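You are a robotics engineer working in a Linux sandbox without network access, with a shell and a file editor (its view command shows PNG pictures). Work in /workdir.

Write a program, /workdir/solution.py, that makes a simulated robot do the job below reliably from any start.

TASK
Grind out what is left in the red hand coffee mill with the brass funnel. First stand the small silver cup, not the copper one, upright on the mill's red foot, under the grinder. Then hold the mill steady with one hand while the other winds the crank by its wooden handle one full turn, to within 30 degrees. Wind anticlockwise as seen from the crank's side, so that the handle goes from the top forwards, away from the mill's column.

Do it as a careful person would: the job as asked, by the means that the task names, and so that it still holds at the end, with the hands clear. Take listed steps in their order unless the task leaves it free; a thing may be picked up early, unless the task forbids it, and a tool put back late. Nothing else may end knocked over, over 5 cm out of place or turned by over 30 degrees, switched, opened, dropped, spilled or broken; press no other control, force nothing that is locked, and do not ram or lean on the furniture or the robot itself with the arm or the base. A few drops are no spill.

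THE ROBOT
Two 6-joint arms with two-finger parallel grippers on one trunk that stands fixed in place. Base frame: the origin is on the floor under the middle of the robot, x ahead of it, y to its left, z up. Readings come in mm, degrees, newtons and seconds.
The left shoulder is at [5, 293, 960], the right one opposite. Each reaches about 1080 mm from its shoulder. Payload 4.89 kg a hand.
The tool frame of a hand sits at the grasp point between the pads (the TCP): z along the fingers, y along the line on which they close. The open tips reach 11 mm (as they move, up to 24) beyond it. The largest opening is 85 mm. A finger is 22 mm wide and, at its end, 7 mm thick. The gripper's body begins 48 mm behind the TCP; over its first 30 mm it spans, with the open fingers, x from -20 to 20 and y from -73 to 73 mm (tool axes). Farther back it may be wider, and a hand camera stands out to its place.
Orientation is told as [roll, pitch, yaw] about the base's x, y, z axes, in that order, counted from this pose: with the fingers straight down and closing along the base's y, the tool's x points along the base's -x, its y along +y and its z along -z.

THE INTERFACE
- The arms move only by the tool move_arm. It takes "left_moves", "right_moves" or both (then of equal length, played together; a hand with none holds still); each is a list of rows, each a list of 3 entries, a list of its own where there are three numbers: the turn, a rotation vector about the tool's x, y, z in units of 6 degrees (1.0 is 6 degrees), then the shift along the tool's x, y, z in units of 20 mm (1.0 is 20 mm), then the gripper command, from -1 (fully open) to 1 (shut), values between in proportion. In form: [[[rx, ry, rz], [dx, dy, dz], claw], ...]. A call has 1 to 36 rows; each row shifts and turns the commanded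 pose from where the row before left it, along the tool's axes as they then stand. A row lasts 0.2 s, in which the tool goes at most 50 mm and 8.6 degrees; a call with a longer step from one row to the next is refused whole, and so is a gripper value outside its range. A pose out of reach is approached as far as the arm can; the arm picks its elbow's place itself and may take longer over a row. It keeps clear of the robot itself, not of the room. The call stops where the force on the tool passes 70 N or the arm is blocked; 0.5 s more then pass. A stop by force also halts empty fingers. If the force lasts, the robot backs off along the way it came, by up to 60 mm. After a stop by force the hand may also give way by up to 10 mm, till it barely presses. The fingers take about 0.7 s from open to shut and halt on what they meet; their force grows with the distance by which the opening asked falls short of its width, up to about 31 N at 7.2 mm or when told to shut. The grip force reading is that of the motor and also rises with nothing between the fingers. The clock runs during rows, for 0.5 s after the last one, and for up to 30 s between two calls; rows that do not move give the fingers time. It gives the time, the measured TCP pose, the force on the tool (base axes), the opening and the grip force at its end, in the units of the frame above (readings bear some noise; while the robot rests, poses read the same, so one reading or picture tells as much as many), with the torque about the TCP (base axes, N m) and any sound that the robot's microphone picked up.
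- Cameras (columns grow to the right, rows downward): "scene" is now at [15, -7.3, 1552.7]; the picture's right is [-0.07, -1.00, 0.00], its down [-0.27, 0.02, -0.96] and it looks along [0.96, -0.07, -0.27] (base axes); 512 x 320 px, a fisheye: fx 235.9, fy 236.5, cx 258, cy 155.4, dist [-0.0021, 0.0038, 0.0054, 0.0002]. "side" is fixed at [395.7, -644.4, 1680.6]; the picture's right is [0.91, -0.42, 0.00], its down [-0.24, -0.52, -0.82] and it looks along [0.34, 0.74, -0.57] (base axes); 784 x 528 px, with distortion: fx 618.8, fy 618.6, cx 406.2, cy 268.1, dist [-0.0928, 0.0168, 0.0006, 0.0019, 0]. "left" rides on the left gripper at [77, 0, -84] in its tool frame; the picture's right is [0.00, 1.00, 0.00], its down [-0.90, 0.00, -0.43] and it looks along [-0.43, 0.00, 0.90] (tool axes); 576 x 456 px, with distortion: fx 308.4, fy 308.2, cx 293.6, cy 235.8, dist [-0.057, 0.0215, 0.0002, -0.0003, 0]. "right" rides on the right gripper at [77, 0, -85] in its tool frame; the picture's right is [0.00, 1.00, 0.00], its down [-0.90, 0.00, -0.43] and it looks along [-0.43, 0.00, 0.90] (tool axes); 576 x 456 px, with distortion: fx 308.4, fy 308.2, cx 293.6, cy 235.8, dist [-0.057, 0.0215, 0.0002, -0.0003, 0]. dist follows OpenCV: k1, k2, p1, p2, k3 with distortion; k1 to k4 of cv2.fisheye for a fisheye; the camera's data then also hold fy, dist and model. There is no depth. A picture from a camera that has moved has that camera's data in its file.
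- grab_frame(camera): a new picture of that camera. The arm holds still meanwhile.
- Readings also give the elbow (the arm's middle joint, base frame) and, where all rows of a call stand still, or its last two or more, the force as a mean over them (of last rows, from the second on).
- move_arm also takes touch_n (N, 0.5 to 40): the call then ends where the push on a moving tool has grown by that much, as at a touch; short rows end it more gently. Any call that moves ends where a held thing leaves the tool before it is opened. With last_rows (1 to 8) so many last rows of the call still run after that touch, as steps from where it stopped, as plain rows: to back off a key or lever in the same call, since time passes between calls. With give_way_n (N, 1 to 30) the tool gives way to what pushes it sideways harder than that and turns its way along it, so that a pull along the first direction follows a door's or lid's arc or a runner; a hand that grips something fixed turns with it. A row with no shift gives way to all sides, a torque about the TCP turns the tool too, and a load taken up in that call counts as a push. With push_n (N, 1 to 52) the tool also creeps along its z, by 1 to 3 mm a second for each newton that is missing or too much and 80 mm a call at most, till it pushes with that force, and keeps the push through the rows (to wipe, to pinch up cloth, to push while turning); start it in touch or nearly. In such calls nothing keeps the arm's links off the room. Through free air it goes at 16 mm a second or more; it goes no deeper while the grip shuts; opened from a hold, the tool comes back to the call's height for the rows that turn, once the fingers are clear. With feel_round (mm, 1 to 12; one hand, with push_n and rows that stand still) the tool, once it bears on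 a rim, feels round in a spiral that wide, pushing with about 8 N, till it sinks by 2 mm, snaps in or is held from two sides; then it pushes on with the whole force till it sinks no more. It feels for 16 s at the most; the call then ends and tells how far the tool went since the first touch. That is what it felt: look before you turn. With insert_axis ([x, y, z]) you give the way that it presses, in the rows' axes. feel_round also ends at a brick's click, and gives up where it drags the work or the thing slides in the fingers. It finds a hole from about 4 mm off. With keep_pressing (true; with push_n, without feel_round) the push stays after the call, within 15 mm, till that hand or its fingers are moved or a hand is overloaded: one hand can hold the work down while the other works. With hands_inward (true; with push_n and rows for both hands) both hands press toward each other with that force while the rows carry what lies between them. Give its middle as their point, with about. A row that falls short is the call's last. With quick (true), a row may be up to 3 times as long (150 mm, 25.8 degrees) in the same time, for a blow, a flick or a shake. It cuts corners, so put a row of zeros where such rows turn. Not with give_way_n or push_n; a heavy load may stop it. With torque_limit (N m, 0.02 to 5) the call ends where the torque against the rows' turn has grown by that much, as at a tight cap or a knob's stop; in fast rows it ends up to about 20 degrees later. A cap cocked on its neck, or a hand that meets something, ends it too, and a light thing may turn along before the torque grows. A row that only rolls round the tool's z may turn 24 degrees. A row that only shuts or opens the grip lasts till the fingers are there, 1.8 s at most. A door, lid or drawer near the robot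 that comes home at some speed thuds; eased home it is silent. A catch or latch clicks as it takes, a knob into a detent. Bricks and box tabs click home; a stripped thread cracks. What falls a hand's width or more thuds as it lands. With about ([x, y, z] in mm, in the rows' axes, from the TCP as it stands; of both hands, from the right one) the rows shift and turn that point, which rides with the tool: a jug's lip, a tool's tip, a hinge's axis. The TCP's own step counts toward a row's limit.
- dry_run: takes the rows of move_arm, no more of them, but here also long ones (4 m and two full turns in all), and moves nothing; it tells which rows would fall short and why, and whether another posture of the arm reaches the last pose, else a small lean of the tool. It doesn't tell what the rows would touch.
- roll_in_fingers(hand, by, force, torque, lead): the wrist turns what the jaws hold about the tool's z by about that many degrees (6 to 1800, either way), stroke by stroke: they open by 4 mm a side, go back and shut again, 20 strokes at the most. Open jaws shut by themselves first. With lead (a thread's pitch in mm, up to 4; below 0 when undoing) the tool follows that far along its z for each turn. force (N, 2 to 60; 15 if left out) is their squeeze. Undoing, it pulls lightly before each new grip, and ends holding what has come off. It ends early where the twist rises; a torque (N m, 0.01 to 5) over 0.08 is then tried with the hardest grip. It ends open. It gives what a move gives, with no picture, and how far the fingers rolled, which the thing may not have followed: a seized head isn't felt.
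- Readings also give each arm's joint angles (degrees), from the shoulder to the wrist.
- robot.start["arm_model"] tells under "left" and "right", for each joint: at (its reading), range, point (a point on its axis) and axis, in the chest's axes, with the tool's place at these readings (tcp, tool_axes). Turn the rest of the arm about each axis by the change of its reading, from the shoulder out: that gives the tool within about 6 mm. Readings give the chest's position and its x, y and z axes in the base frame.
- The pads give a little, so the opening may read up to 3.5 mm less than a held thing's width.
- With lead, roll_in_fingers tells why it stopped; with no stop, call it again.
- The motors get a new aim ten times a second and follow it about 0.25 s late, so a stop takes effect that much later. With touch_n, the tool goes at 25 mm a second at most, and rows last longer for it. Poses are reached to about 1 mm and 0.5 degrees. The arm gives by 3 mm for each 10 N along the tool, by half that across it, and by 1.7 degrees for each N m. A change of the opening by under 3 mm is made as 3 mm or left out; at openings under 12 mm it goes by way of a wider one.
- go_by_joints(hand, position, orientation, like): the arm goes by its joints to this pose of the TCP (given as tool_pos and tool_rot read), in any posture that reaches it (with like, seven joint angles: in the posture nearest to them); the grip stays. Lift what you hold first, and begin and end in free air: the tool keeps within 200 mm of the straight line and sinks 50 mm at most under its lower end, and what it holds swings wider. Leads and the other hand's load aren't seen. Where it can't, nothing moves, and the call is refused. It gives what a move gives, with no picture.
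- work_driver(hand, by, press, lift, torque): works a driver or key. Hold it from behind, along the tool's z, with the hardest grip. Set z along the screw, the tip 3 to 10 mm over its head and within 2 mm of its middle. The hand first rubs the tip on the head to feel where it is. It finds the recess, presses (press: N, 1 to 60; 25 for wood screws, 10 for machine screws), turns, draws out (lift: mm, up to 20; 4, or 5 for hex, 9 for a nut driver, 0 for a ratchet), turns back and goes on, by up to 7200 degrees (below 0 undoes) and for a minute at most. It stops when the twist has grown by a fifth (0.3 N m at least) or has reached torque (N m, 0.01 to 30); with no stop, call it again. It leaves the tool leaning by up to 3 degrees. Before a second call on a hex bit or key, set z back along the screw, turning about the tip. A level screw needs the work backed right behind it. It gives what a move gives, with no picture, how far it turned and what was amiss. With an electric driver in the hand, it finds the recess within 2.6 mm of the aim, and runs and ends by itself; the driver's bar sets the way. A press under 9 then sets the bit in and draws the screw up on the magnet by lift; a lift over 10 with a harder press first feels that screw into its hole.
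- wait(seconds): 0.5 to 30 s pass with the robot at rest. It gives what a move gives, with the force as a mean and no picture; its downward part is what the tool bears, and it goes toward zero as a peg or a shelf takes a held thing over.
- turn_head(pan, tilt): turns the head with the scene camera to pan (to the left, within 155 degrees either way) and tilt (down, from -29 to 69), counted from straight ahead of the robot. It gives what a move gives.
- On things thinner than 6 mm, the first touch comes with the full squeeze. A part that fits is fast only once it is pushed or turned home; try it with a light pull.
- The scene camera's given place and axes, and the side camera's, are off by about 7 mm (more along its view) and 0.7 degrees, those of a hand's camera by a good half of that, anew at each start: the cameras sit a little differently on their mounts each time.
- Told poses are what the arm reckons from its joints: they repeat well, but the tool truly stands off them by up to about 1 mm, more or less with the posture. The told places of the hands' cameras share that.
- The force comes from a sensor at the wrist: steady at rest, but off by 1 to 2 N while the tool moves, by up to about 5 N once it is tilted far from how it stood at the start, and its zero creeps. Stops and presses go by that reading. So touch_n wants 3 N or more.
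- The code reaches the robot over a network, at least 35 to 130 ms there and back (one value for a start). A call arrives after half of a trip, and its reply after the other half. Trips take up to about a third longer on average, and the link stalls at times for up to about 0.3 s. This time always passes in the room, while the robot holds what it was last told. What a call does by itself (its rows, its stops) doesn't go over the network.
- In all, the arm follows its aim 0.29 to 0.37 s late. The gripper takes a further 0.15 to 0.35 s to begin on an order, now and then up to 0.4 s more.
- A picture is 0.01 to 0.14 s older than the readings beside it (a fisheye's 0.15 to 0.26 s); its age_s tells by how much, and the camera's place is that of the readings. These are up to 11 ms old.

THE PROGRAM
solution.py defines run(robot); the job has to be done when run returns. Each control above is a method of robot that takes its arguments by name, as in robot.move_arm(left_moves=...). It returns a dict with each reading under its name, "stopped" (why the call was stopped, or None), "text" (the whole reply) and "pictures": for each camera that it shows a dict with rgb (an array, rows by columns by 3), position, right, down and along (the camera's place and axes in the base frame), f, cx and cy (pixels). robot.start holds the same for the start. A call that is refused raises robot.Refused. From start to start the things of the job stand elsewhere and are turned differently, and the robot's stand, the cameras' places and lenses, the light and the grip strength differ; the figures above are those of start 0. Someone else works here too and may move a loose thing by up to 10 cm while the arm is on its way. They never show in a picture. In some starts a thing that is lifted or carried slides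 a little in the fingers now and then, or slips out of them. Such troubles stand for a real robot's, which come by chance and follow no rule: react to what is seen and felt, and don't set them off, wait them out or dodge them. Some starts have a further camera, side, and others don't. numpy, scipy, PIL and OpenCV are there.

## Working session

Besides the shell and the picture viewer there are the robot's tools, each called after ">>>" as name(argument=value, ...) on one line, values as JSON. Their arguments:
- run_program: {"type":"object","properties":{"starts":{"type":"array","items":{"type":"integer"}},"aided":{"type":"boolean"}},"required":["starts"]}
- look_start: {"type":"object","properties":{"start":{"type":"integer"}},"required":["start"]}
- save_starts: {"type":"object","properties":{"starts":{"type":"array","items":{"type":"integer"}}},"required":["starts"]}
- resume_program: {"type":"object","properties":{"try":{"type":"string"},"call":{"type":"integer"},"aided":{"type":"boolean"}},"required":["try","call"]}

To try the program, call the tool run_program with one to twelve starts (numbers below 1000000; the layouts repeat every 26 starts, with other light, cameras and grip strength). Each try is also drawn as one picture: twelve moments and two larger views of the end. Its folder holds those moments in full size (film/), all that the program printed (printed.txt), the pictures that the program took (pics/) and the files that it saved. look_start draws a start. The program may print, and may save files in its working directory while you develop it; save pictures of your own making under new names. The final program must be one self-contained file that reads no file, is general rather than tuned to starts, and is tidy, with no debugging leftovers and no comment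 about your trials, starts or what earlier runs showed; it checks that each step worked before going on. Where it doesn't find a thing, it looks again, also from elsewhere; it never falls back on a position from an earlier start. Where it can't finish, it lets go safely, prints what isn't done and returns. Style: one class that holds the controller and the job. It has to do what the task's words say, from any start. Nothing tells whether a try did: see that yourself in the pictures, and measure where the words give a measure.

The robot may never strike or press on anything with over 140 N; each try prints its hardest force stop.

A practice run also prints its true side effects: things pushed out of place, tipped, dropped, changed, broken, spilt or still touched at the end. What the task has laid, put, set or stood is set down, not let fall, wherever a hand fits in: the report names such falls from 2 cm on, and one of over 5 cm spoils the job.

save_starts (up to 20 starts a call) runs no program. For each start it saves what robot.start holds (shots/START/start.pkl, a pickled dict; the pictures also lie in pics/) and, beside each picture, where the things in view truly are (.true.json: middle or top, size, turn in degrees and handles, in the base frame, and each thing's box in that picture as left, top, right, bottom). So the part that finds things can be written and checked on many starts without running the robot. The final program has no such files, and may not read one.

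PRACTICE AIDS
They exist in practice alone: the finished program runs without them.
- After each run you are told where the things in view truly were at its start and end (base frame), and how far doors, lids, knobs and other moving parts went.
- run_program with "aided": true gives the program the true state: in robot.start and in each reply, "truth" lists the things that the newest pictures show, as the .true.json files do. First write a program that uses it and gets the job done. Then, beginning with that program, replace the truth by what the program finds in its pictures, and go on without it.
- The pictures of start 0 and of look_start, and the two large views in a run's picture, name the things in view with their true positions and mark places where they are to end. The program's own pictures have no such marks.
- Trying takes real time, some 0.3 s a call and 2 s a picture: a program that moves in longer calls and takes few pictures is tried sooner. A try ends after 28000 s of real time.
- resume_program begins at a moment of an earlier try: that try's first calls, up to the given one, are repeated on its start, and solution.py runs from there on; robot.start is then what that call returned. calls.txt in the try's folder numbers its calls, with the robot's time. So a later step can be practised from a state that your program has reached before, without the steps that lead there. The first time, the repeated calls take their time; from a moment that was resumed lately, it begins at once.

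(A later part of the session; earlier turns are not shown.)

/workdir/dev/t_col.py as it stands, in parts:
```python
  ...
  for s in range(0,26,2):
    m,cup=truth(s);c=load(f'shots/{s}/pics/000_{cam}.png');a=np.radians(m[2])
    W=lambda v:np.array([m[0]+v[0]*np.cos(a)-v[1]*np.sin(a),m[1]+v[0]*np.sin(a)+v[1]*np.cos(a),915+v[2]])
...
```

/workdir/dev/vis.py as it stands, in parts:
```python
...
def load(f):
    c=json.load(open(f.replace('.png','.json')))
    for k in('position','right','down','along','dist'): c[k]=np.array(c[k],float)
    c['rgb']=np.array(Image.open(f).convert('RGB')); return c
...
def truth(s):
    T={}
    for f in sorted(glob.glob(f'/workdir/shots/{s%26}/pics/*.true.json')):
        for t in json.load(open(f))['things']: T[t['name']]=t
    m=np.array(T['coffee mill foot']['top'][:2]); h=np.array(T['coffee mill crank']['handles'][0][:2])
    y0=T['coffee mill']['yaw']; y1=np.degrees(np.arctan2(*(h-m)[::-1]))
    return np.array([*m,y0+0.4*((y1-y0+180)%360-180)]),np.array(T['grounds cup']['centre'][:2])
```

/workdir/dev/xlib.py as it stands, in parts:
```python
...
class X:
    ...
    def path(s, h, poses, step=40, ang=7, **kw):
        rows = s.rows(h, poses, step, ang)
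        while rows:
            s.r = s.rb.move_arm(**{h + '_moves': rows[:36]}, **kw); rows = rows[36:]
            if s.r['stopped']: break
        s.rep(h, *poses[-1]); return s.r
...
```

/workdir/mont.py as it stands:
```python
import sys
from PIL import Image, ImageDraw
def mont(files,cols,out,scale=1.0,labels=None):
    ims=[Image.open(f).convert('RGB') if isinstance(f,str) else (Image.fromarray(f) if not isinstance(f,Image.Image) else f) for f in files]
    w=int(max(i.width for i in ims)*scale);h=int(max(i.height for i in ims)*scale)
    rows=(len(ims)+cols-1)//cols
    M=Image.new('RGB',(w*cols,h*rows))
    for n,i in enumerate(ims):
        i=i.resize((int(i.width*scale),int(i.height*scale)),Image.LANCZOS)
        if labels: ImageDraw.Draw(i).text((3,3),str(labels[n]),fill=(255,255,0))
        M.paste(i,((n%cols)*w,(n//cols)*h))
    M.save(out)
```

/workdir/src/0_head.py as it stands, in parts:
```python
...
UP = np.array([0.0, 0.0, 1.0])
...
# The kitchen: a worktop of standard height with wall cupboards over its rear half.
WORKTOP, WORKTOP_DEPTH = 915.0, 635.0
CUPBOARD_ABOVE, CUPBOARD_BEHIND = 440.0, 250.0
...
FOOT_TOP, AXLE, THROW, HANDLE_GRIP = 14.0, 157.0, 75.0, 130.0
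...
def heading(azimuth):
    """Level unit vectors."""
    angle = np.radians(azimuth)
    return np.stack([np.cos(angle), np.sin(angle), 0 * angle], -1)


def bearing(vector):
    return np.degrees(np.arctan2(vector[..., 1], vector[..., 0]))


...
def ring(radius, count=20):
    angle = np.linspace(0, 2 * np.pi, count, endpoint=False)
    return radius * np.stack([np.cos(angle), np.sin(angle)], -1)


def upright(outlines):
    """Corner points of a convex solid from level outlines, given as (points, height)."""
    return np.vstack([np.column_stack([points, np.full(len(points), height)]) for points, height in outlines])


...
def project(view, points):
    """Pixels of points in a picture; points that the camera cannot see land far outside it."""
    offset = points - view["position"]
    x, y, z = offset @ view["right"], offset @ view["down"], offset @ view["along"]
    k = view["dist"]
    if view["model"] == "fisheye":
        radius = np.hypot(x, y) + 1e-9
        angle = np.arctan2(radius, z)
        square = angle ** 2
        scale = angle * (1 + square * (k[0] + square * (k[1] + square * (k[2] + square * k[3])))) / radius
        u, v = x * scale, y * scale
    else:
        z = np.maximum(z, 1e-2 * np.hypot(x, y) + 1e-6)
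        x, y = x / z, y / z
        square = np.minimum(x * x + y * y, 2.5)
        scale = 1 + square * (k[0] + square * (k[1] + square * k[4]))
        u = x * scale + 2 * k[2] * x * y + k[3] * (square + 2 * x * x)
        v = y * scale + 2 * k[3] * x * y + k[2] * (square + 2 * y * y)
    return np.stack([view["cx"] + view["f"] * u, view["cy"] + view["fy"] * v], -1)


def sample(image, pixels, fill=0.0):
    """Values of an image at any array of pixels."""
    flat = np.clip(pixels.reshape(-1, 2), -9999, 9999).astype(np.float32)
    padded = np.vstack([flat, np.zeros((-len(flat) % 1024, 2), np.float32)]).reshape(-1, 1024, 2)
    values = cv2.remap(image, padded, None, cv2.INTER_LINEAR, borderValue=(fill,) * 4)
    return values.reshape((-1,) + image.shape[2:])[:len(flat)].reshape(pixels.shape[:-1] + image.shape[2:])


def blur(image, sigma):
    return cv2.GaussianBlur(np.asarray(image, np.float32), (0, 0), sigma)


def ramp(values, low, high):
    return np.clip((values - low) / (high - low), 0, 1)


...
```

View /workdir/start0/pics/000_side.png

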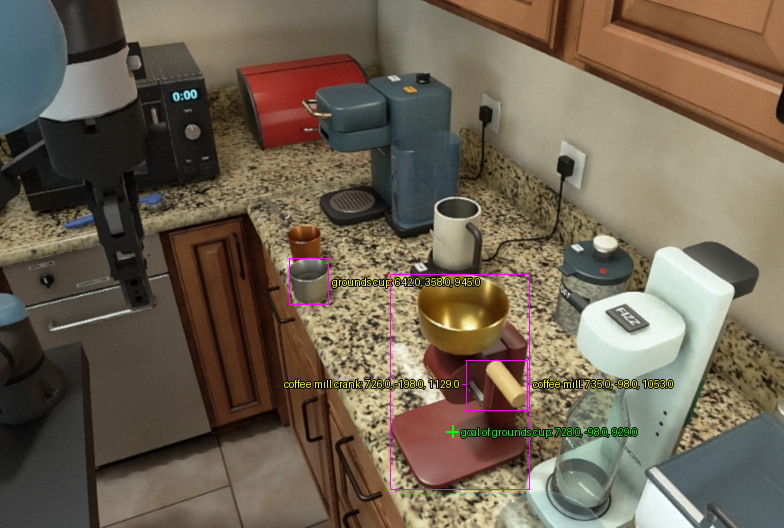

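```bash
cd /workdir; python -c "
from mont import mont
mont([f'shots/{s}/pics/000_scene.png' for s in (0,1,4,5,9,10,15,19,25)],3,'v/a.png',1.0,(0,1,4,5,9,10,15,19,25))
"; ls shots/0/pics runs/005_start12/pics runs/007_start17/pics; cat runs/007_start17/printed.txt | cut -c1-260 | head -60
```

```text
runs/005_start12/pics:
000_left.json
000_left.png
000_right.json
000_right.png
000_scene.json
000_scene.png
000_side.json
000_side.png
005_scene.json
005_scene.png
007_right.json
007_right.png
009_right.json
009_right.png
012_right.json
012_right.png
014_right.json
014_right.png
016_right.json
016_right.png
019_right.json
019_right.png
022_left.json
022_left.png
025_left.json
025_left.png
027_left.json
027_left.png
029_left.json
029_left.png
032_left.json
032_left.png

runs/007_start17/pics:
000_left.json
000_left.png
000_right.json
000_right.png
000_scene.json
000_scene.png
000_side.json
000_side.png
004_left.json
004_left.png
006_left.json
006_left.png
008_side.json
008_side.png
011_left.json
011_left.png
013_left.json
013_left.png
016_side.json
016_side.png
018_side.json
018_side.png
022_left.json
022_left.png
023_side.json
023_side.png
026_side.json
026_side.png
029_side.json
029_side.png
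030_left.json
030_left.png
033_left.json
033_left.png
039_right.json
039_right.png
042_side.json
042_side.png
045_side.json
045_side.png
047_side.json
047_side.png
049_side.json
049_side.png
051_side.json
051_side.png
054_side.json
054_side.png
056_side.json
056_side.png
058_side.json
058_side.png
061_side.json
061_side.png
063_side.json
063_side.png
066_side.json
066_side.png
071_left.json
071_left.png
073_left.json
073_left.png
076_side.json
076_side.png
079_side.json
079_side.png

shots/0/pics:
000_left.json
000_left.png
000_left.true.json
000_right.json
000_right.png
000_right.true.json
000_scene.json
000_scene.png
000_scene.true.json
000_side.json
000_side.png
000_side.true.json
t2.4 right p [ 299.2 -398.  1350.1] err [-0.8  2.   0.1] ang [ 0.2 -0.1  0. ] F [-0.3, 0.1, -0.5] T [-0.02, -0.05, 0.01] w 85.1 0.1 q [-28.9, -27.8, 0.0, 77.0, 49.2, 89.8, -28.9] None []
t5.7 left p [ 696.6  310.2 1021.7] err [-0.4  0.6 -0. ] ang [ 0.1  0.1 -0.2] F [0.3, 5.1, -2.2] T [-0.5, -0.15, -0.58] w 85.1 0.0 q [-7.2, 12.5, 0.0, 121.4, 182.5, 76.8, -11.5] None []
t8.5 left p [779.9 295.7 951.2] err [-0.1  0.7  0.2] ang [0.1 0.2 0.3] F [0.7, 4.8, -2.0] T [-0.46, -0.08, -0.56] w 85.1 0.0 q [-4.4, 29.4, 0.0, 110.1, 188.5, 79.3, -9.3] None []
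t10.2 left p [779.9 295.6 951.5] err [0. 0. 0.] ang [0. 0. 0.] F [1.5, 5.0, -1.1] T [-0.5, -0.11, -0.56] w 76.8 36.1 q [-4.4, 29.4, 0.0, 110.1, 188.5, 79.3, -9.2] None []
   truth [797.0, 1.0, 1053.0] -177.0 0 -0.0 [781.0, 296.0, 945.0] 0
t11.8 left p [779.8 295.6 970.4] err [-0.2  0.6 -0.6] ang [ 0.   0.1 -0. ] F [0.8, 4.6, -3.6] T [-0.45, -0.16, -0.56] w 76.8 35.8 q [-4.4, 27.4, 0.0, 109.5, 185.9, 79.3, -9.2] None []
t14.7 left p [716.  124.1 971.6] err [-0.7  0.4  0.6] ang [-0.   0.1  0. ] F [0.8, 3.1, -2.7] T [-0.39, 0.02, -0.3] w 76.8 35.7 q [1.0, 26.2, 0.0, 107.6, 168.8, 51.7, -41.5] None []
t17.1 left p [769.   47.5 971.7] err [-0.5 -0.8  0.7] ang [-0.4 -0.5 -0.1] F [0.9, 3.2, -3.1] T [-0.43, 0.03, -0.32] w 76.8 35.5 q [8.0, 35.1, 0.0, 93.8, 168.5, 55.6, -34.5] None []
   truth [797.0, 1.0, 1053.0] -177.0 0 -0.0 [770.0, 46.0, 966.0] 1
t18.9 left p [770.   48.4 965.6] err [0.5 0.1 3.6] ang [-0.   0.1 -0.2] F [1.8, 2.6, -0.9] T [-0.3, 0.03, -0.31] w 76.8 35.9 q [7.9, 35.5, 0.0, 93.7, 168.1, 55.8, -34.8] stopped in row 5 (left hand): the force on the tool changed by as much as was asked; the c
   truth [797.0, 1.0, 1053.0] -177.0 0 -0.0 [770.0, 48.0, 959.0] 0
t20.4 left p [769.9  48.4 965.6] err [0. 0. 0.] ang [0. 0. 0.] F [0.7, 2.7, -1.4] T [-0.31, 0.06, -0.26] w 85.1 0.0 q [7.9, 35.5, 0.0, 93.7, 168.1, 55.8, -34.7] None []
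t22.5 left p [728.2 106.9 964.4] err [ 0.  -0.4 -0.6] ang [-0.   0.1 -0.2] F [1.5, 2.2, -2.2] T [-0.34, 0.08, -0.29] w 85.1 0.0 q [2.7, 28.9, 0.0, 104.8, 169.7, 52.6, -39.8] None []
   truth [797.0, 1.0, 1053.0] -177.0 0 -0.0 [770.0, 48.0, 959.0] 0
t24.1 left p [728.2 107.  964.5] err [0. 0. 0.] ang [0. 0. 0.] F [1.6, 2.2, -2.4] T [-0.35, 0.07, -0.3] w 33.9 0.1 q [2.7, 28.8, 0.0, 104.8, 169.6, 52.6, -39.8] None []
t26.5 left p [751.   74.7 964.7] err [-0.1  0.2 -0.3] ang [ 0.   0.1 -0.2] F [0.9, 2.7, -2.1] T [-0.38, 0.04, -0.28] w 33.9 0.1 q [5.7, 32.5, 0.0, 98.9, 169.1, 54.4, -36.9] None []
   truth [797.0, 1.0, 1053.0] -177.0 0 -0.0 [781.0, 29.0, 959.0] 0
t28.4 left p [765.7  54.  965.2] err [ 0.2 -0.1  0.2] ang [0.  0.1 0.3] F [0.6, 2.9, -1.3] T [-0.31, 0.06, -0.29] w 33.9 0.1 q [7.6, 34.8, 0.0, 95.0, 168.8, 55.9, -34.7] None []
   truth [797.0, 1.0, 1053.0] -177.0 0 -0.0 [796.0, 9.0, 959.0] 0
t30.3 left p [716.  123.9 970.6] err [-0.7  0.2 -0.4] ang [-0.1 -0.2 -0. ] F [1.1, 3.0, -2.1] T [-0.38, 0.06, -0.32] w 33.9 0.0 q [1.1, 26.4, 0.0, 107.7, 169.4, 51.6, -41.4] None []
t32.4 left p [716.1 124.  970.5] err [0. 0. 0.] ang [0. 0. 0.] F [1.2, 2.8, -2.0] T [-0.36, 0.07, -0.31] w 85.1 0.0 q [1.0, 26.4, 0.0, 107.7, 169.3, 51.6, -41.4] None []
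t35.4 left p [ 549.3  299.1 1300.3] err [-0.7 -0.9  0.3] ang [ 0.  -0.3 -0.1] F [1.0, 3.2, -2.0] T [-0.35, -0.02, -0.33] w 85.1 0.1 q [-7.0, -19.7, 0.0, 100.7, 120.0, 79.1, -13.3] None []
t39.1 right p [ 604.2 -129.1 1196.2] err [-0.  -0.4  0.3] ang [ 0.1  0.2 -0.1] F [0.9, 0.5, 0.5] T [-0.1, 0.05, 0.11] w 85.1 0.0 q [0.1, 8.3, 0.0, 80.9, 86.6, 50.0, -93.7] None []
t41.1 right p [ 803.9 -128.2 1146. ] err [-0.3  0.5  0.1] ang [ 0.1 -0.1  0.1] F [-0.2, 1.7, 1.0] T [-0.25, -0.06, 0.02] w 85.1 0.1 q [0.2, 38.2, 0.0, 45.7, 81.5, 50.0, -93.9] None []
t43.5 right p [ 801.4  -71.8 1076.9] err [ 0.2 -0.9 -0.1] ang [ 0.1 -0.1  0. ] F [0.4, 0.8, 0.7] T [-0.14, 0.01, 0.07] w 85.1 0.0 q [4.4, 39.6, 0.0, 54.4, 95.3, 49.9, -88.2] None []
t45.7 right p [ 801.1  -71.8 1076.7] err [0. 0. 0.] ang [0. 0. 0.] F [-3.9, -1.0, 2.1] T [-0.15, 0.17, 0.67] w 60.2 36.0 q [4.4, 39.6, 0.0, 54.5, 95.3, 50.0, -88.1] None []
   truth [797.0, 1.0, 1053.0] -177.0 0 0.0 [797.0, 9.0, 959.0] 0
t46.9 right p [ 801.3  -71.9 1077. ] err [ 0.1 -1.  -4. ] ang [-0.3  0.2  0.1] F [-1.3, -2.5, -10.9] T [-0.25, -0.34, -0.7] w 60.2 35.3 q [4.5, 39.8, 0.0, 53.9, 94.7, 50.3, -88.1] None []
   truth [797.0, 1.0, 1053.0] -177.0 0 0.0 [797.0, 9.0, 959.0] 0
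t48.2 right p [ 801.6  -71.8 1077.4] err [ 0.4 -0.9 -7.6] ang [-0.5  0.4  0. ] F [-2.1, -5.5, -22.7] T [-0.36, -0.13, 0.1] w 60.2 35.5 q [4.6, 39.8, 0.0, 53.6, 94.3, 50.5, -88.0] None []
   truth [798.0, 1.0, 1053.0] -177.0 0 0.0 [797.0, 9.0, 959.0] 0
t49.8 right p [ 802.   -67.  1091.1] err [0.8 3.9 0.1] ang [ 0.4 -0.4 -0. ] F [-1.6, -2.7, -30.8] T [-0.08, -0.06, -0.01] w 60.2 35.5 q [4.7, 39.4, 0.0, 52.9, 94.2, 49.6, -87.7] None []
   truth [798.0, 6.0, 1056.0] -177.0 2 0.0 [797.0, 10.0, 962.0] 2
t51.5 right p [ 801.9  -72.3 1086.8] err [ 0.7 -1.4  9.8] ang [ 0.1 -0.5 -0.1] F [3.4, -1.1, -16.9] T [-0.43, 0.45, 0.39] w 60.2 35.7 q [4.4, 39.2, 0.0, 53.7, 94.7, 49.9, -88.0] None []
   truth [798.0, 1.0, 1053.0] -177.0 0 -0.0 [797.0, 9.0, 959.0] 0
t53.4 right p [ 801.9  -56.6 1086.8] err [ 0.7 -5.7  9.8] ang [-0.1 -0.4 -0.2] F [2.9, -14.1, -2.2] T [-0.47, 0.39, 0.29] w 60.2 35.6 q [5.7, 40.0, 0.0, 52.5, 95.3, 50.3, -86.3] None []
   truth [798.0, 15.0, 1053.0] -177.0 0 -0.0 [797.0, 23.0, 959.0] 0
t55.6 right p [ 801.4  -34.1 1083.8] err [ 0.2 -3.2  6.8] ang [ 0.1 -0.4  0.2] F [2.0, -20.7, 10.8] T [-0.37, 0.18, 0.18] w 59.5 34.0 q [7.3, 41.4, 0.0, 51.1, 96.3, 50.1, -84.6] None []
   truth [797.0, 32.0, 1053.0] -177.0 0 -0.2 [796.0, 42.0, 959.0] 0
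t57.6 right p [ 786.1  -26.7 1079.8] err [4.9 4.2 2.8] ang [ 0.5 -0.5 -0.4] F [18.2, -6.3, 17.0] T [-0.48, 0.01, 0.02] w 59.5 34.7 q [7.9, 38.9, 0.0, 56.3, 100.2, 49.8, -83.1] None []
   truth [785.0, 37.0, 1053.0] -179.0 0 -0.1 [785.0, 47.0, 959.0] 0
t59.8 right p [ 761.7  -30.9 1077.9] err [ 0.5 -0.   0.9] ang [ 0.3 -0.4 -1. ] F [22.7, -5.7, 17.9] T [-0.11, -0.07, -0.53] w 60.2 35.6 q [7.9, 34.9, 0.0, 63.2, 103.4, 50.0, -82.4] None []
   truth [768.0, 34.0, 1053.0] 175.0 0 -0.1 [769.0, 44.0, 959.0] 0
t63.6 right p [ 789.7  -60.  1073.9] err [-11.5  10.9  -3.1] ang [0.4 0.4 1.8] F [-19.3, 10.2, 16.0] T [-0.06, -0.01, 0.39] w 59.5 35.7 q [5.3, 39.4, 0.0, 55.0, 94.4, 49.6, -89.4] None []
   truth [781.0, 12.0, 1053.0] -174.0 0 -4.1 [781.0, 22.0, 959.0] 0
t65.8 right p [ 789.9  -60.1 1074.4] err [0. 0. 0.] ang [0. 0. 0.] F [0.1, 1.2, 0.8] T [-0.2, -0.02, 0.06] w 85.1 0.1 q [5.3, 39.2, 0.0, 55.4, 94.8, 49.6, -89.4] None []
   truth [781.0, 12.0, 1053.0] -174.0 0 -4.1 [781.0, 22.0, 959.0] 0
t67.2 right p [ 809.4 -134.  1130.9] err [  5.2  -5.3 -15. ] ang [-1.   1.4 -0.4] F [0.3, 1.6, 0.7] T [-0.24, 0.0, 0.07] w 85.1 0.0 q [0.0, 39.6, 0.0, 44.9, 80.9, 51.0, -93.4] None []
t69.0 left p [ 549.8  298.7 1300.1] err [0. 0. 0.] ang [0. 0. 0.] F [0.8, 3.0, -1.7] T [-0.34, -0.02, -0.31] w 33.6 0.1 q [-6.9, -19.7, 0.0, 100.6, 120.0, 79.2, -13.3] None []
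t71.6 left p [ 780.2   81.3 1245.2] err [ 0.3  0.3 -1.3] ang [0.1 0.2 0.1] F [0.9, 2.8, -1.5] T [-0.36, 0.06, -0.25] w 33.6 0.0 q [13.5, 23.7, 0.0, 60.6, 118.6, 83.5, -9.4] None []
t75.8 left p [ 818.5   61.5 1184.9] err [-3.  -0.1  3.9] ang [-0.1  0.3 -0.5] F [-1.3, 0.8, -1.6] T [-0.3, 0.14, -0.3] w 33.9 1.5 q [14.2, 30.2, 0.0, 59.9, 124.2, 83.4, -9.2] stopped in row 16 (left hand): the force on the tool changed by as much as was asked;
t77.4 left p [ 814.3   58.7 1186.7] err [0. 0. 0.] ang [0. 0. 0.] F [-11.8, -4.5, -0.8] T [-0.89, 0.36, -1.38] w 14.1 36.2 q [13.8, 29.7, 0.0, 60.4, 124.0, 81.4, -10.4] None []
   truth [784.0, 12.0, 1053.0] -172.0 0 -5.4 [783.0, 22.0, 959.0] 0
t79.7 left p [ 814.4   58.9 1187.1] err [0. 0. 0.] ang [0. 0. 0.] F [1.2, 2.2, -1.7] T [-0.3, 0.06, -0.21] w 34.6 0.0 q [13.5, 29.7, 0.0, 60.2, 123.4, 80.2, -11.0] None []
t80.8 left p [ 785.1   85.8 1245.3] err [ 5.2  4.8 -1.2] ang [ 0.1 -0.  -0. ] F [0.9, 2.1, -1.9] T [-0.27, 0.01, -0.22] w 34.6 0.2 q [13.0, 24.1, 0.0, 60.2, 118.6, 83.1, -10.0] None []
   truth [784.0, 12.0, 1053.0] -172.0 0 -5.4 [783.0, 22.0, 959.0] 0
```

View /workdir/v/a.png

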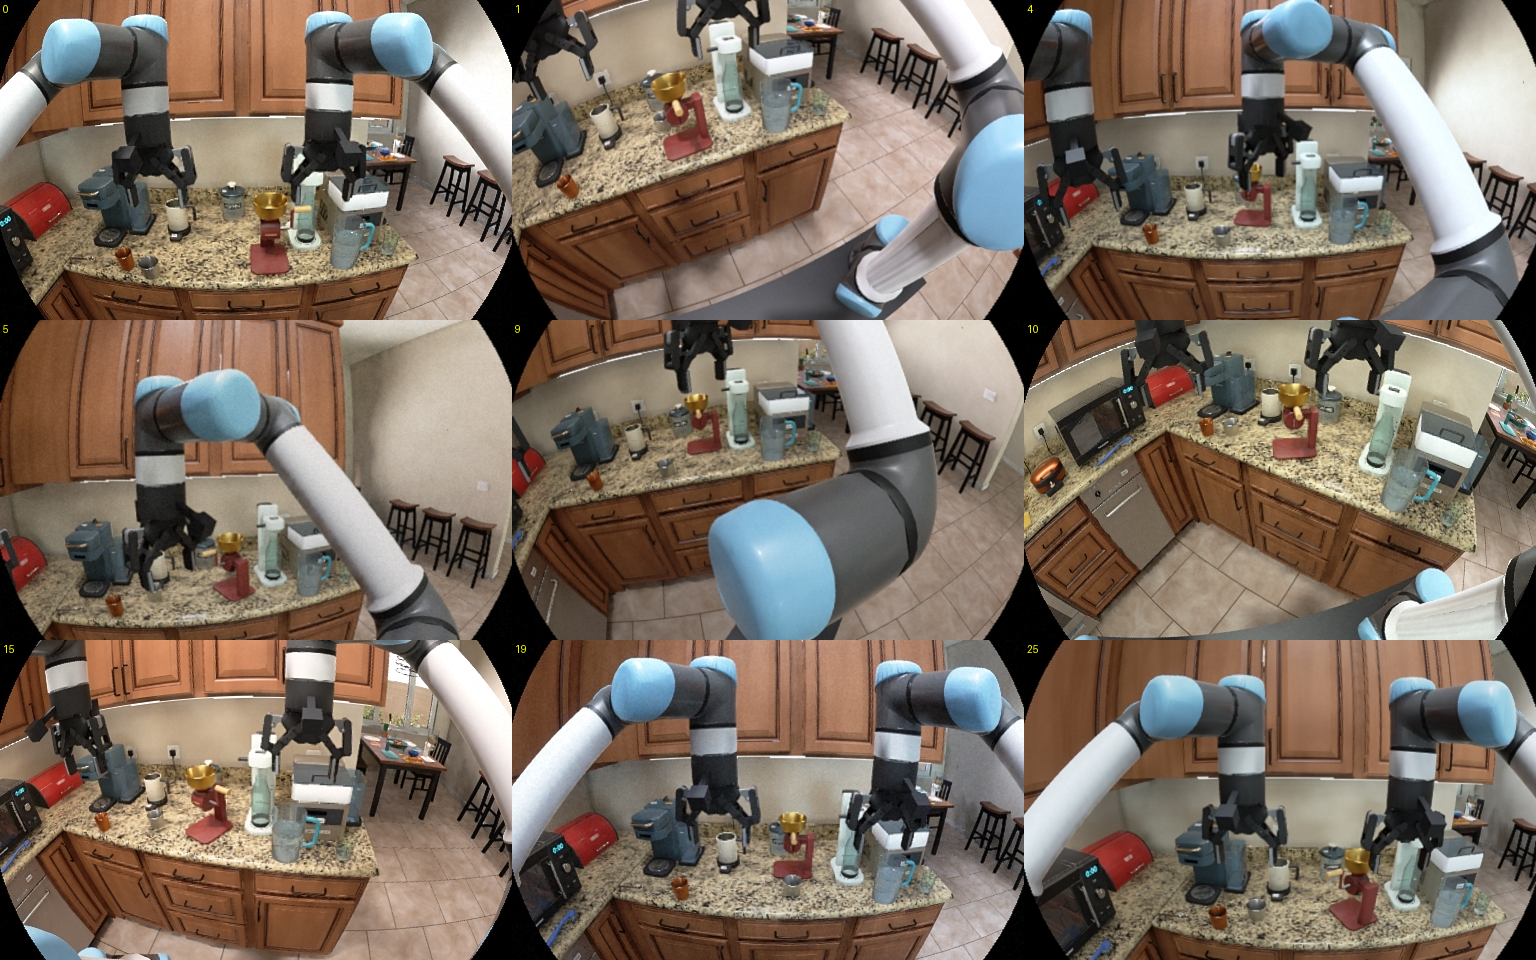

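```bash
cd /workdir; cat dev/e3.py; python - <<'E'
import sys; sys.path.insert(0,'dev')
exec(open('src/0_head.py').read())
from vis import load, truth
from mont import mont
ims=[]
for s in (0,4,5,10,15,22):
    v=load(f'shots/{s}/pics/000_scene.png')
    rgb=v['rgb'].astype(np.float32)+4
    L=np.log(rgb); g=L.mean(-1)
    sm=np.log(blur(rgb,1.5)); a=sm[...,0]-sm[...,1]; b=sm[...,1]-sm[...,2]
    # two-directional texture
    gx=cv2.Sobel(blur(g,.6),cv2.CV_32F,1,0)/8; gy=cv2.Sobel(blur(g,.6),cv2.CV_32F,0,1)/8
    xx,yy,xy=blur(gx*gx,2.5),blur(gy*gy,2.5),blur(gx*gy,2.5)
    lo=np.sqrt(np.maximum((xx+yy)/2-np.hypot((xx-yy)/2,xy),0))
    ims+= [v['rgb'],(np.dstack([ramp(a,0,.6),ramp(b,0,.8),0*a])*255).astype(np.uint8),(np.dstack([ramp(lo,0,.1)]*3)*255).astype(np.uint8)]
mont(ims,3,'v/a.png',1.0)
E
```

```text
def run(robot):
    x = X(robot)
    T = {t['name']: t for t in robot.start['truth']}
    m = np.array(T['coffee mill foot']['top']); m[2] = 915
    yaw = 179.6
    M = Rot.from_euler('z', yaw, degrees=True).as_matrix()
    W = lambda v: m + M @ np.array(v, float)
    def tr():
        t = {t['name']: t for t in robot.grab_frame(camera='side')['truth']}
        print('   truth', t['coffee mill']['centre'], t['coffee mill']['yaw'], t['coffee mill']['tilt'], t['coffee mill crank']['now'])
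    x.go('left', [300, 420, 1350], tool_R(0, 90))
    R = tool_R(yaw + 180, 0, 0)
    x.go('right', W([260, 0, 232]), R)
    x.grip('right', -0.2)
    x.go('right', W([132, 0, 232]), R, step=15)
    x.grip('right', 1); tr()
    x.pic('right')
    for roll in (10, 20, 30, 0):
        x.go('right', W([132, 0, 232]), tool_R(yaw + 180, 0, roll), ang=4); tr()
    x.pic('right')
    for a in range(10, 91, 10):
        r = np.radians(a)
        x.go('right', W([132, -75 * np.sin(r), 157 + 75 * np.cos(r)]), Rot.from_rotvec(M[:, 0] * r).as_matrix() @ R, step=5, ang=4); tr()
    x.grip('right', -0.2); tr()
    robot.wait(seconds=2); tr()
```

View /workdir/v/a.png

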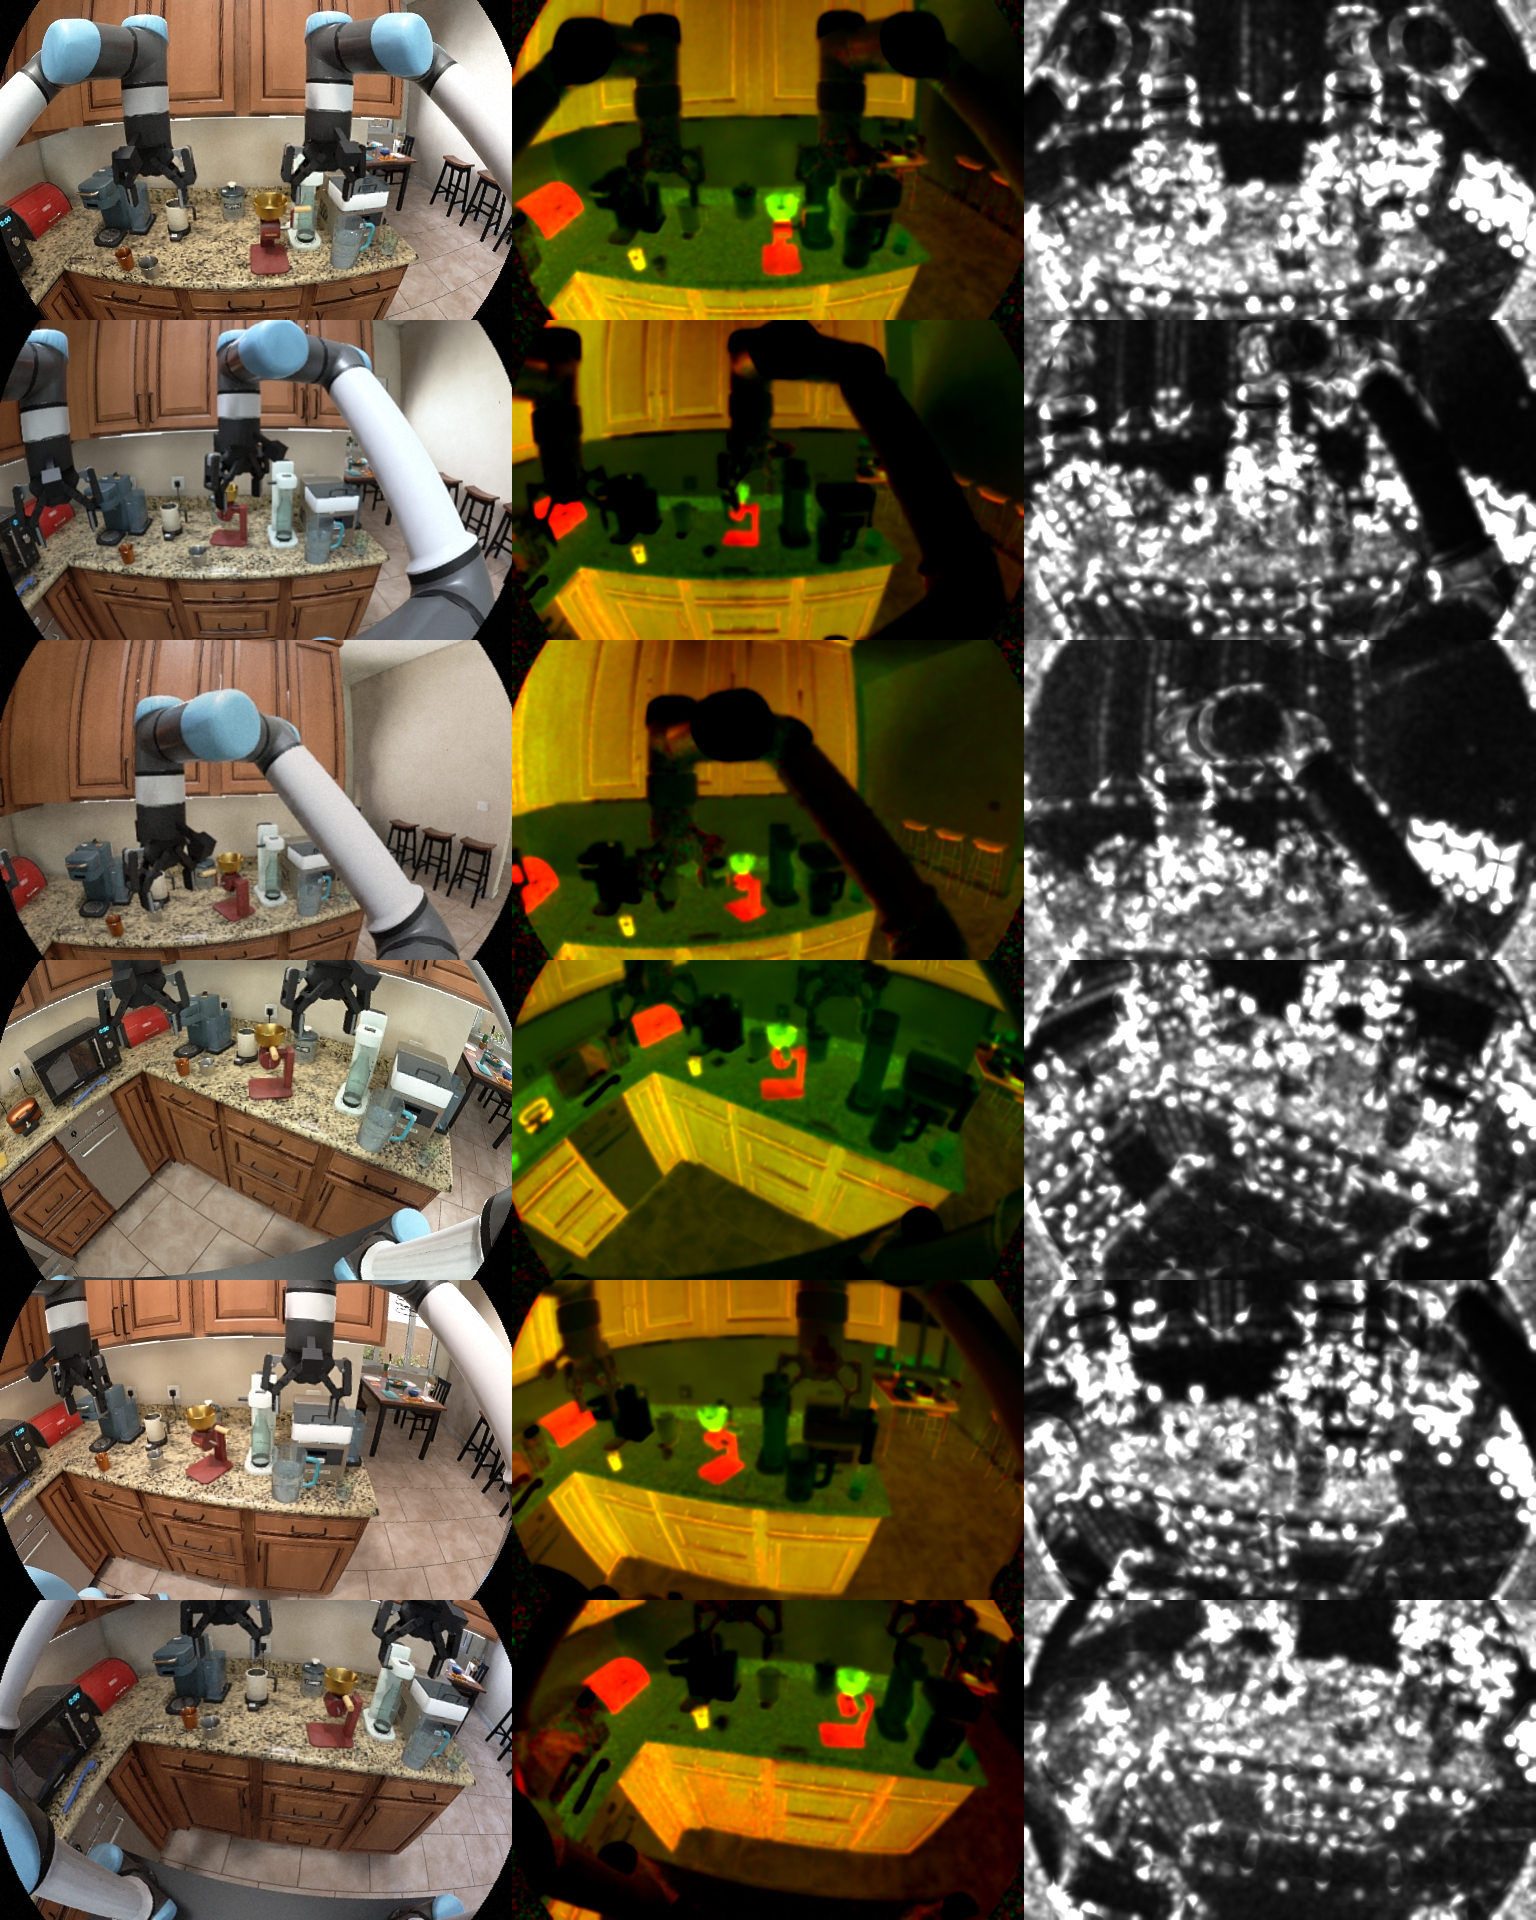

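```bash
cd /workdir; cat > src/1_sight.py <<'E'


def hues(view, sigma=0.8):
    """How red against green and how green against blue each pixel is, whatever its brightness."""
    logs = np.log(blur(view["rgb"], sigma) + 5)
    return logs[..., :2] - logs[..., 1:]


def paints(view):
    """How much each pixel looks like the mill's red and like its brass."""
    warm, yellow = np.moveaxis(hues(view), -1, 0)
    return ramp(warm - 1.2 * np.maximum(yellow, 0), 0.12, 0.32), ramp(yellow - 1.2 * np.maximum(warm, 0), 0.2, 0.4)


def level_grid(xs, ys):
    return np.stack([*np.meshgrid(xs, ys, indexing="ij"), np.full((len(xs), len(ys)), WORKTOP)], -1)


def spot_mill(view):
    """Where a picture shows a brass funnel over a red drum over a red foot, or None."""
    red, brass = paints(view)
    spots = level_grid(np.arange(-200, 1400, 10.0), np.arange(-1400, 1400, 10.0))

    def cover(paint, radius, height):
        offsets = upright([(ring(radius, 8), height)])
        return sample(paint, project(view, spots[:, :, None] + offsets)).mean(-1)

    score = (cover(brass, 30, 255) * cover(red, 15, AXLE - 10) * cover(red, 58, FOOT_TOP)
             * (1 - cover(red, 150, FOOT_TOP)))
    score = blur(score, 1.0)
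    best = np.unravel_index(score.argmax(), score.shape)
    return spots[best] if score[best] > 0.12 else None


def spot_edge(view, mill):
    """The worktop's front edge near the mill: the bearing into the worktop, and the edge's distance along it."""
    hue = hues(view, 1.2)
    stone = np.median(sample(hue, project(view, mill + upright([(ring(r, 24), 0) for r in (130, 160)]))), 0)
    alike = np.exp(-((hue - stone) ** 2).sum(-1) / 0.15 ** 2).astype(np.float32)
    sideways, depths = np.arange(-450, 451, 15.0), np.arange(-560, 40, 4.0)
    found = []
    for inward in bearing(mill) + np.arange(-75, 76.0):
        points = mill - EDGE_THICKNESS * UP + depths[:, None, None] * heading(inward)
        share = sample(alike, project(view, points + sideways[:, None] * heading(inward + 90)), 0.5).mean(1)
        step = np.convolve(share, np.repeat([1, -1], 8) / 8, "valid")
        found.append((step.max(), inward, mill @ heading(inward) + depths[step.argmax() + 8] - 2))
    step, inward, distance = max(found)
    return (inward, distance) if step > 0.3 else None
E
sed -i 's/^WORKTOP, WORKTOP_DEPTH = 915.0, 635.0/WORKTOP, WORKTOP_DEPTH, EDGE_THICKNESS = 915.0, 635.0, 38.0/' src/0_head.py
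cat > dev/t1.py <<'E'
import sys,time; sys.path.insert(0,'dev')
from vis import load, truth
exec(open('src/0_head.py').read()+open('src/1_sight.py').read())
for s in range(26):
    v=load(f'shots/{s}/pics/000_scene.png'); t=time.time()
    m=spot_mill(v); T=truth(s)[0]
    e=spot_edge(v,np.array([*T[:2],915.]))
    print(s,None if m is None else (m[:2]-T[:2]).round(), e and np.round(e,1), e and round(np.array([*T[:2],0])@heading(e[0])-e[1]), e and round(np.array([*truth(s)[1],0])@heading(e[0])-e[1]), round(time.time()-t,2))
E
python dev/t1.py
```

```text
0 [ 32. -12.] [3.000e-01 6.254e+02] 102 19 0.25
1 [-13.   5.] [  0. 629.] 94 253 0.21
2 [-12. -15.] [-7.000e-01  7.139e+02] 118 135 0.21
3 [12. -4.] [ -1.4 789.9] 58 3 0.2
4 [ 12. -28.] [-44.8 827.9] 254 61 0.2
5 [-12.  13.] [-45.2 814.6] 194 169 0.2
6 [-23.  -1.] [  0. 611.] 222 47 0.2
7 [-20.   1.] [-6.000e-01  6.174e+02] 194 90 0.21
8 [2. 5.] [-2.000e-01  6.704e+02] 78 85 0.21
9 [14. -3.] [-45.1 930.1] 246 45 0.2
10 [-20.  19.] [-45.6 602. ] 150 122 0.21
11 [-10.   6.] [-3.000e-01  6.553e+02] 66 187 0.2
12 [-23.  15.] [-1.000e-01  6.532e+02] 110 44 0.21
13 [30.  8.] [-7.000e-01  7.288e+02] 102 67 0.2
14 [-16.  21.] [  0.8 745. ] 90 182 0.2
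15 [ 0. -9.] [ -1.6 605.8] 154 139 0.19
16 [14. 19.] [1.000e-01 7.638e+02] 122 53 0.21
17 [23. 31.] [ -1.4 738.6] 58 34 0.2
18 [ 13. -14.] [ -1.8 773.1] 78 129 0.21
19 [-34.  -9.] [-1.000e-01  6.641e+02] 290 131 0.2
20 [20. -7.] [ -0.8 666.1] 214 45 0.21
21 [ 9. -8.] [-4.000e-01  7.238e+02] 78 146 0.22
22 [-2. -8.] [ -1.2 616.4] 138 49 0.22
23 [-12. -28.] [1.00e-01 6.66e+02] 126 42 0.21
24 [18. -9.] [ -0.8 717.1] 186 32 0.2
25 [-2.  8.] [1.000e-01 6.116e+02] 170 141 0.21
```

```bash
cd /workdir; cat > dev/t2.py <<'E'
import sys,time; sys.path.insert(0,'dev')
from vis import load, truth
exec(open('src/0_head.py').read()+open('src/1_sight.py').read())
A=[];B=[]
for s in range(26):
  v=load(f'shots/{s}/pics/000_scene.png'); T=truth(s)[0]
  e=spot_edge(v,np.array([*T[:2],915.]))
  for cam in ('scene','side'):
    try: v=load(f'shots/{s}/pics/000_{cam}.png')
    except Exception: continue
    h=hues(v,.6); org=((h[...,0]>.3)&(h[...,1]>.2)).astype(np.float32)
    n=heading(e[0]);u=heading(e[0]+90)
    m=np.array([*T[:2],0]); o=m-n*(m@n-e[1])
    zs=np.arange(1250,1500,2.)
    P=o+300*n+np.arange(-200,500,10.)[None,:,None]*u+zs[:,None,None]*UP
    px=project(v,P); ins=(px[...,0]>0)&(px[...,0]<v['rgb'].shape[1])&(px[...,1]>0)&(px[...,1]<v['rgb'].shape[0])
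    sh=(sample(org,px)*ins).sum(1)/np.maximum(ins.sum(1),1)
    st=np.convolve(sh,np.repeat([1,-1],6)/6,'valid'); 
    if st.max()<.35 or ins[st.argmax()+12 if st.argmax()+12<len(zs) else -1].sum()<10: continue
    z=zs[st.argmax()+6]-1
    d=e[1]+300-v['position']@n; sl=(z-v['position'][2])/d
    print(s,cam,z,round(sl,2)); A.append([1,-sl]);B.append(z)
print(np.linalg.lstsq(np.array(A),np.array(B),rcond=None)[0])
E
python dev/t2.py
```

```text
0 scene 1463.0 -0.1
0 side 1445.0 -0.44
1 side 1437.0 -0.8
2 side 1447.0 -0.41
3 side 1433.0 -0.64
4 scene 1479.0 -0.07
4 side 1439.0 -0.41
5 scene 1457.0 -0.1
5 side 1467.0 -0.96
6 side 1469.0 -0.48
7 scene 1465.0 -0.06
7 side 1445.0 -0.39
8 scene 1461.0 -0.09
8 side 1443.0 -1.33
9 scene 1485.0 -0.03
9 side 1449.0 -0.33
10 side 1461.0 -1.07
11 side 1449.0 -2.49
12 scene 1459.0 -0.09
12 side 1457.0 -0.3
13 scene 1471.0 -0.09
14 scene 1457.0 -0.06
14 side 1455.0 -0.31
15 scene 1459.0 -0.08
15 side 1439.0 -0.46
16 scene 1463.0 -0.08
16 side 1463.0 -1.36
17 scene 1485.0 -0.06
17 side 1441.0 -0.3
18 scene 1459.0 -0.06
18 side 1463.0 -0.6
19 scene 1453.0 -0.1
19 side 1449.0 -0.37
20 scene 1469.0 -0.05
20 side 1439.0 -1.2
21 scene 1467.0 -0.08
21 side 1449.0 -0.89
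22 side 1435.0 -0.67
23 scene 1457.0 -0.09
23 side 1445.0 -1.24
24 side 1437.0 -2.32
25 scene 1461.0 -0.11
25 side 1451.0 -0.59
[1460.38358404  -10.0842602 ]
```

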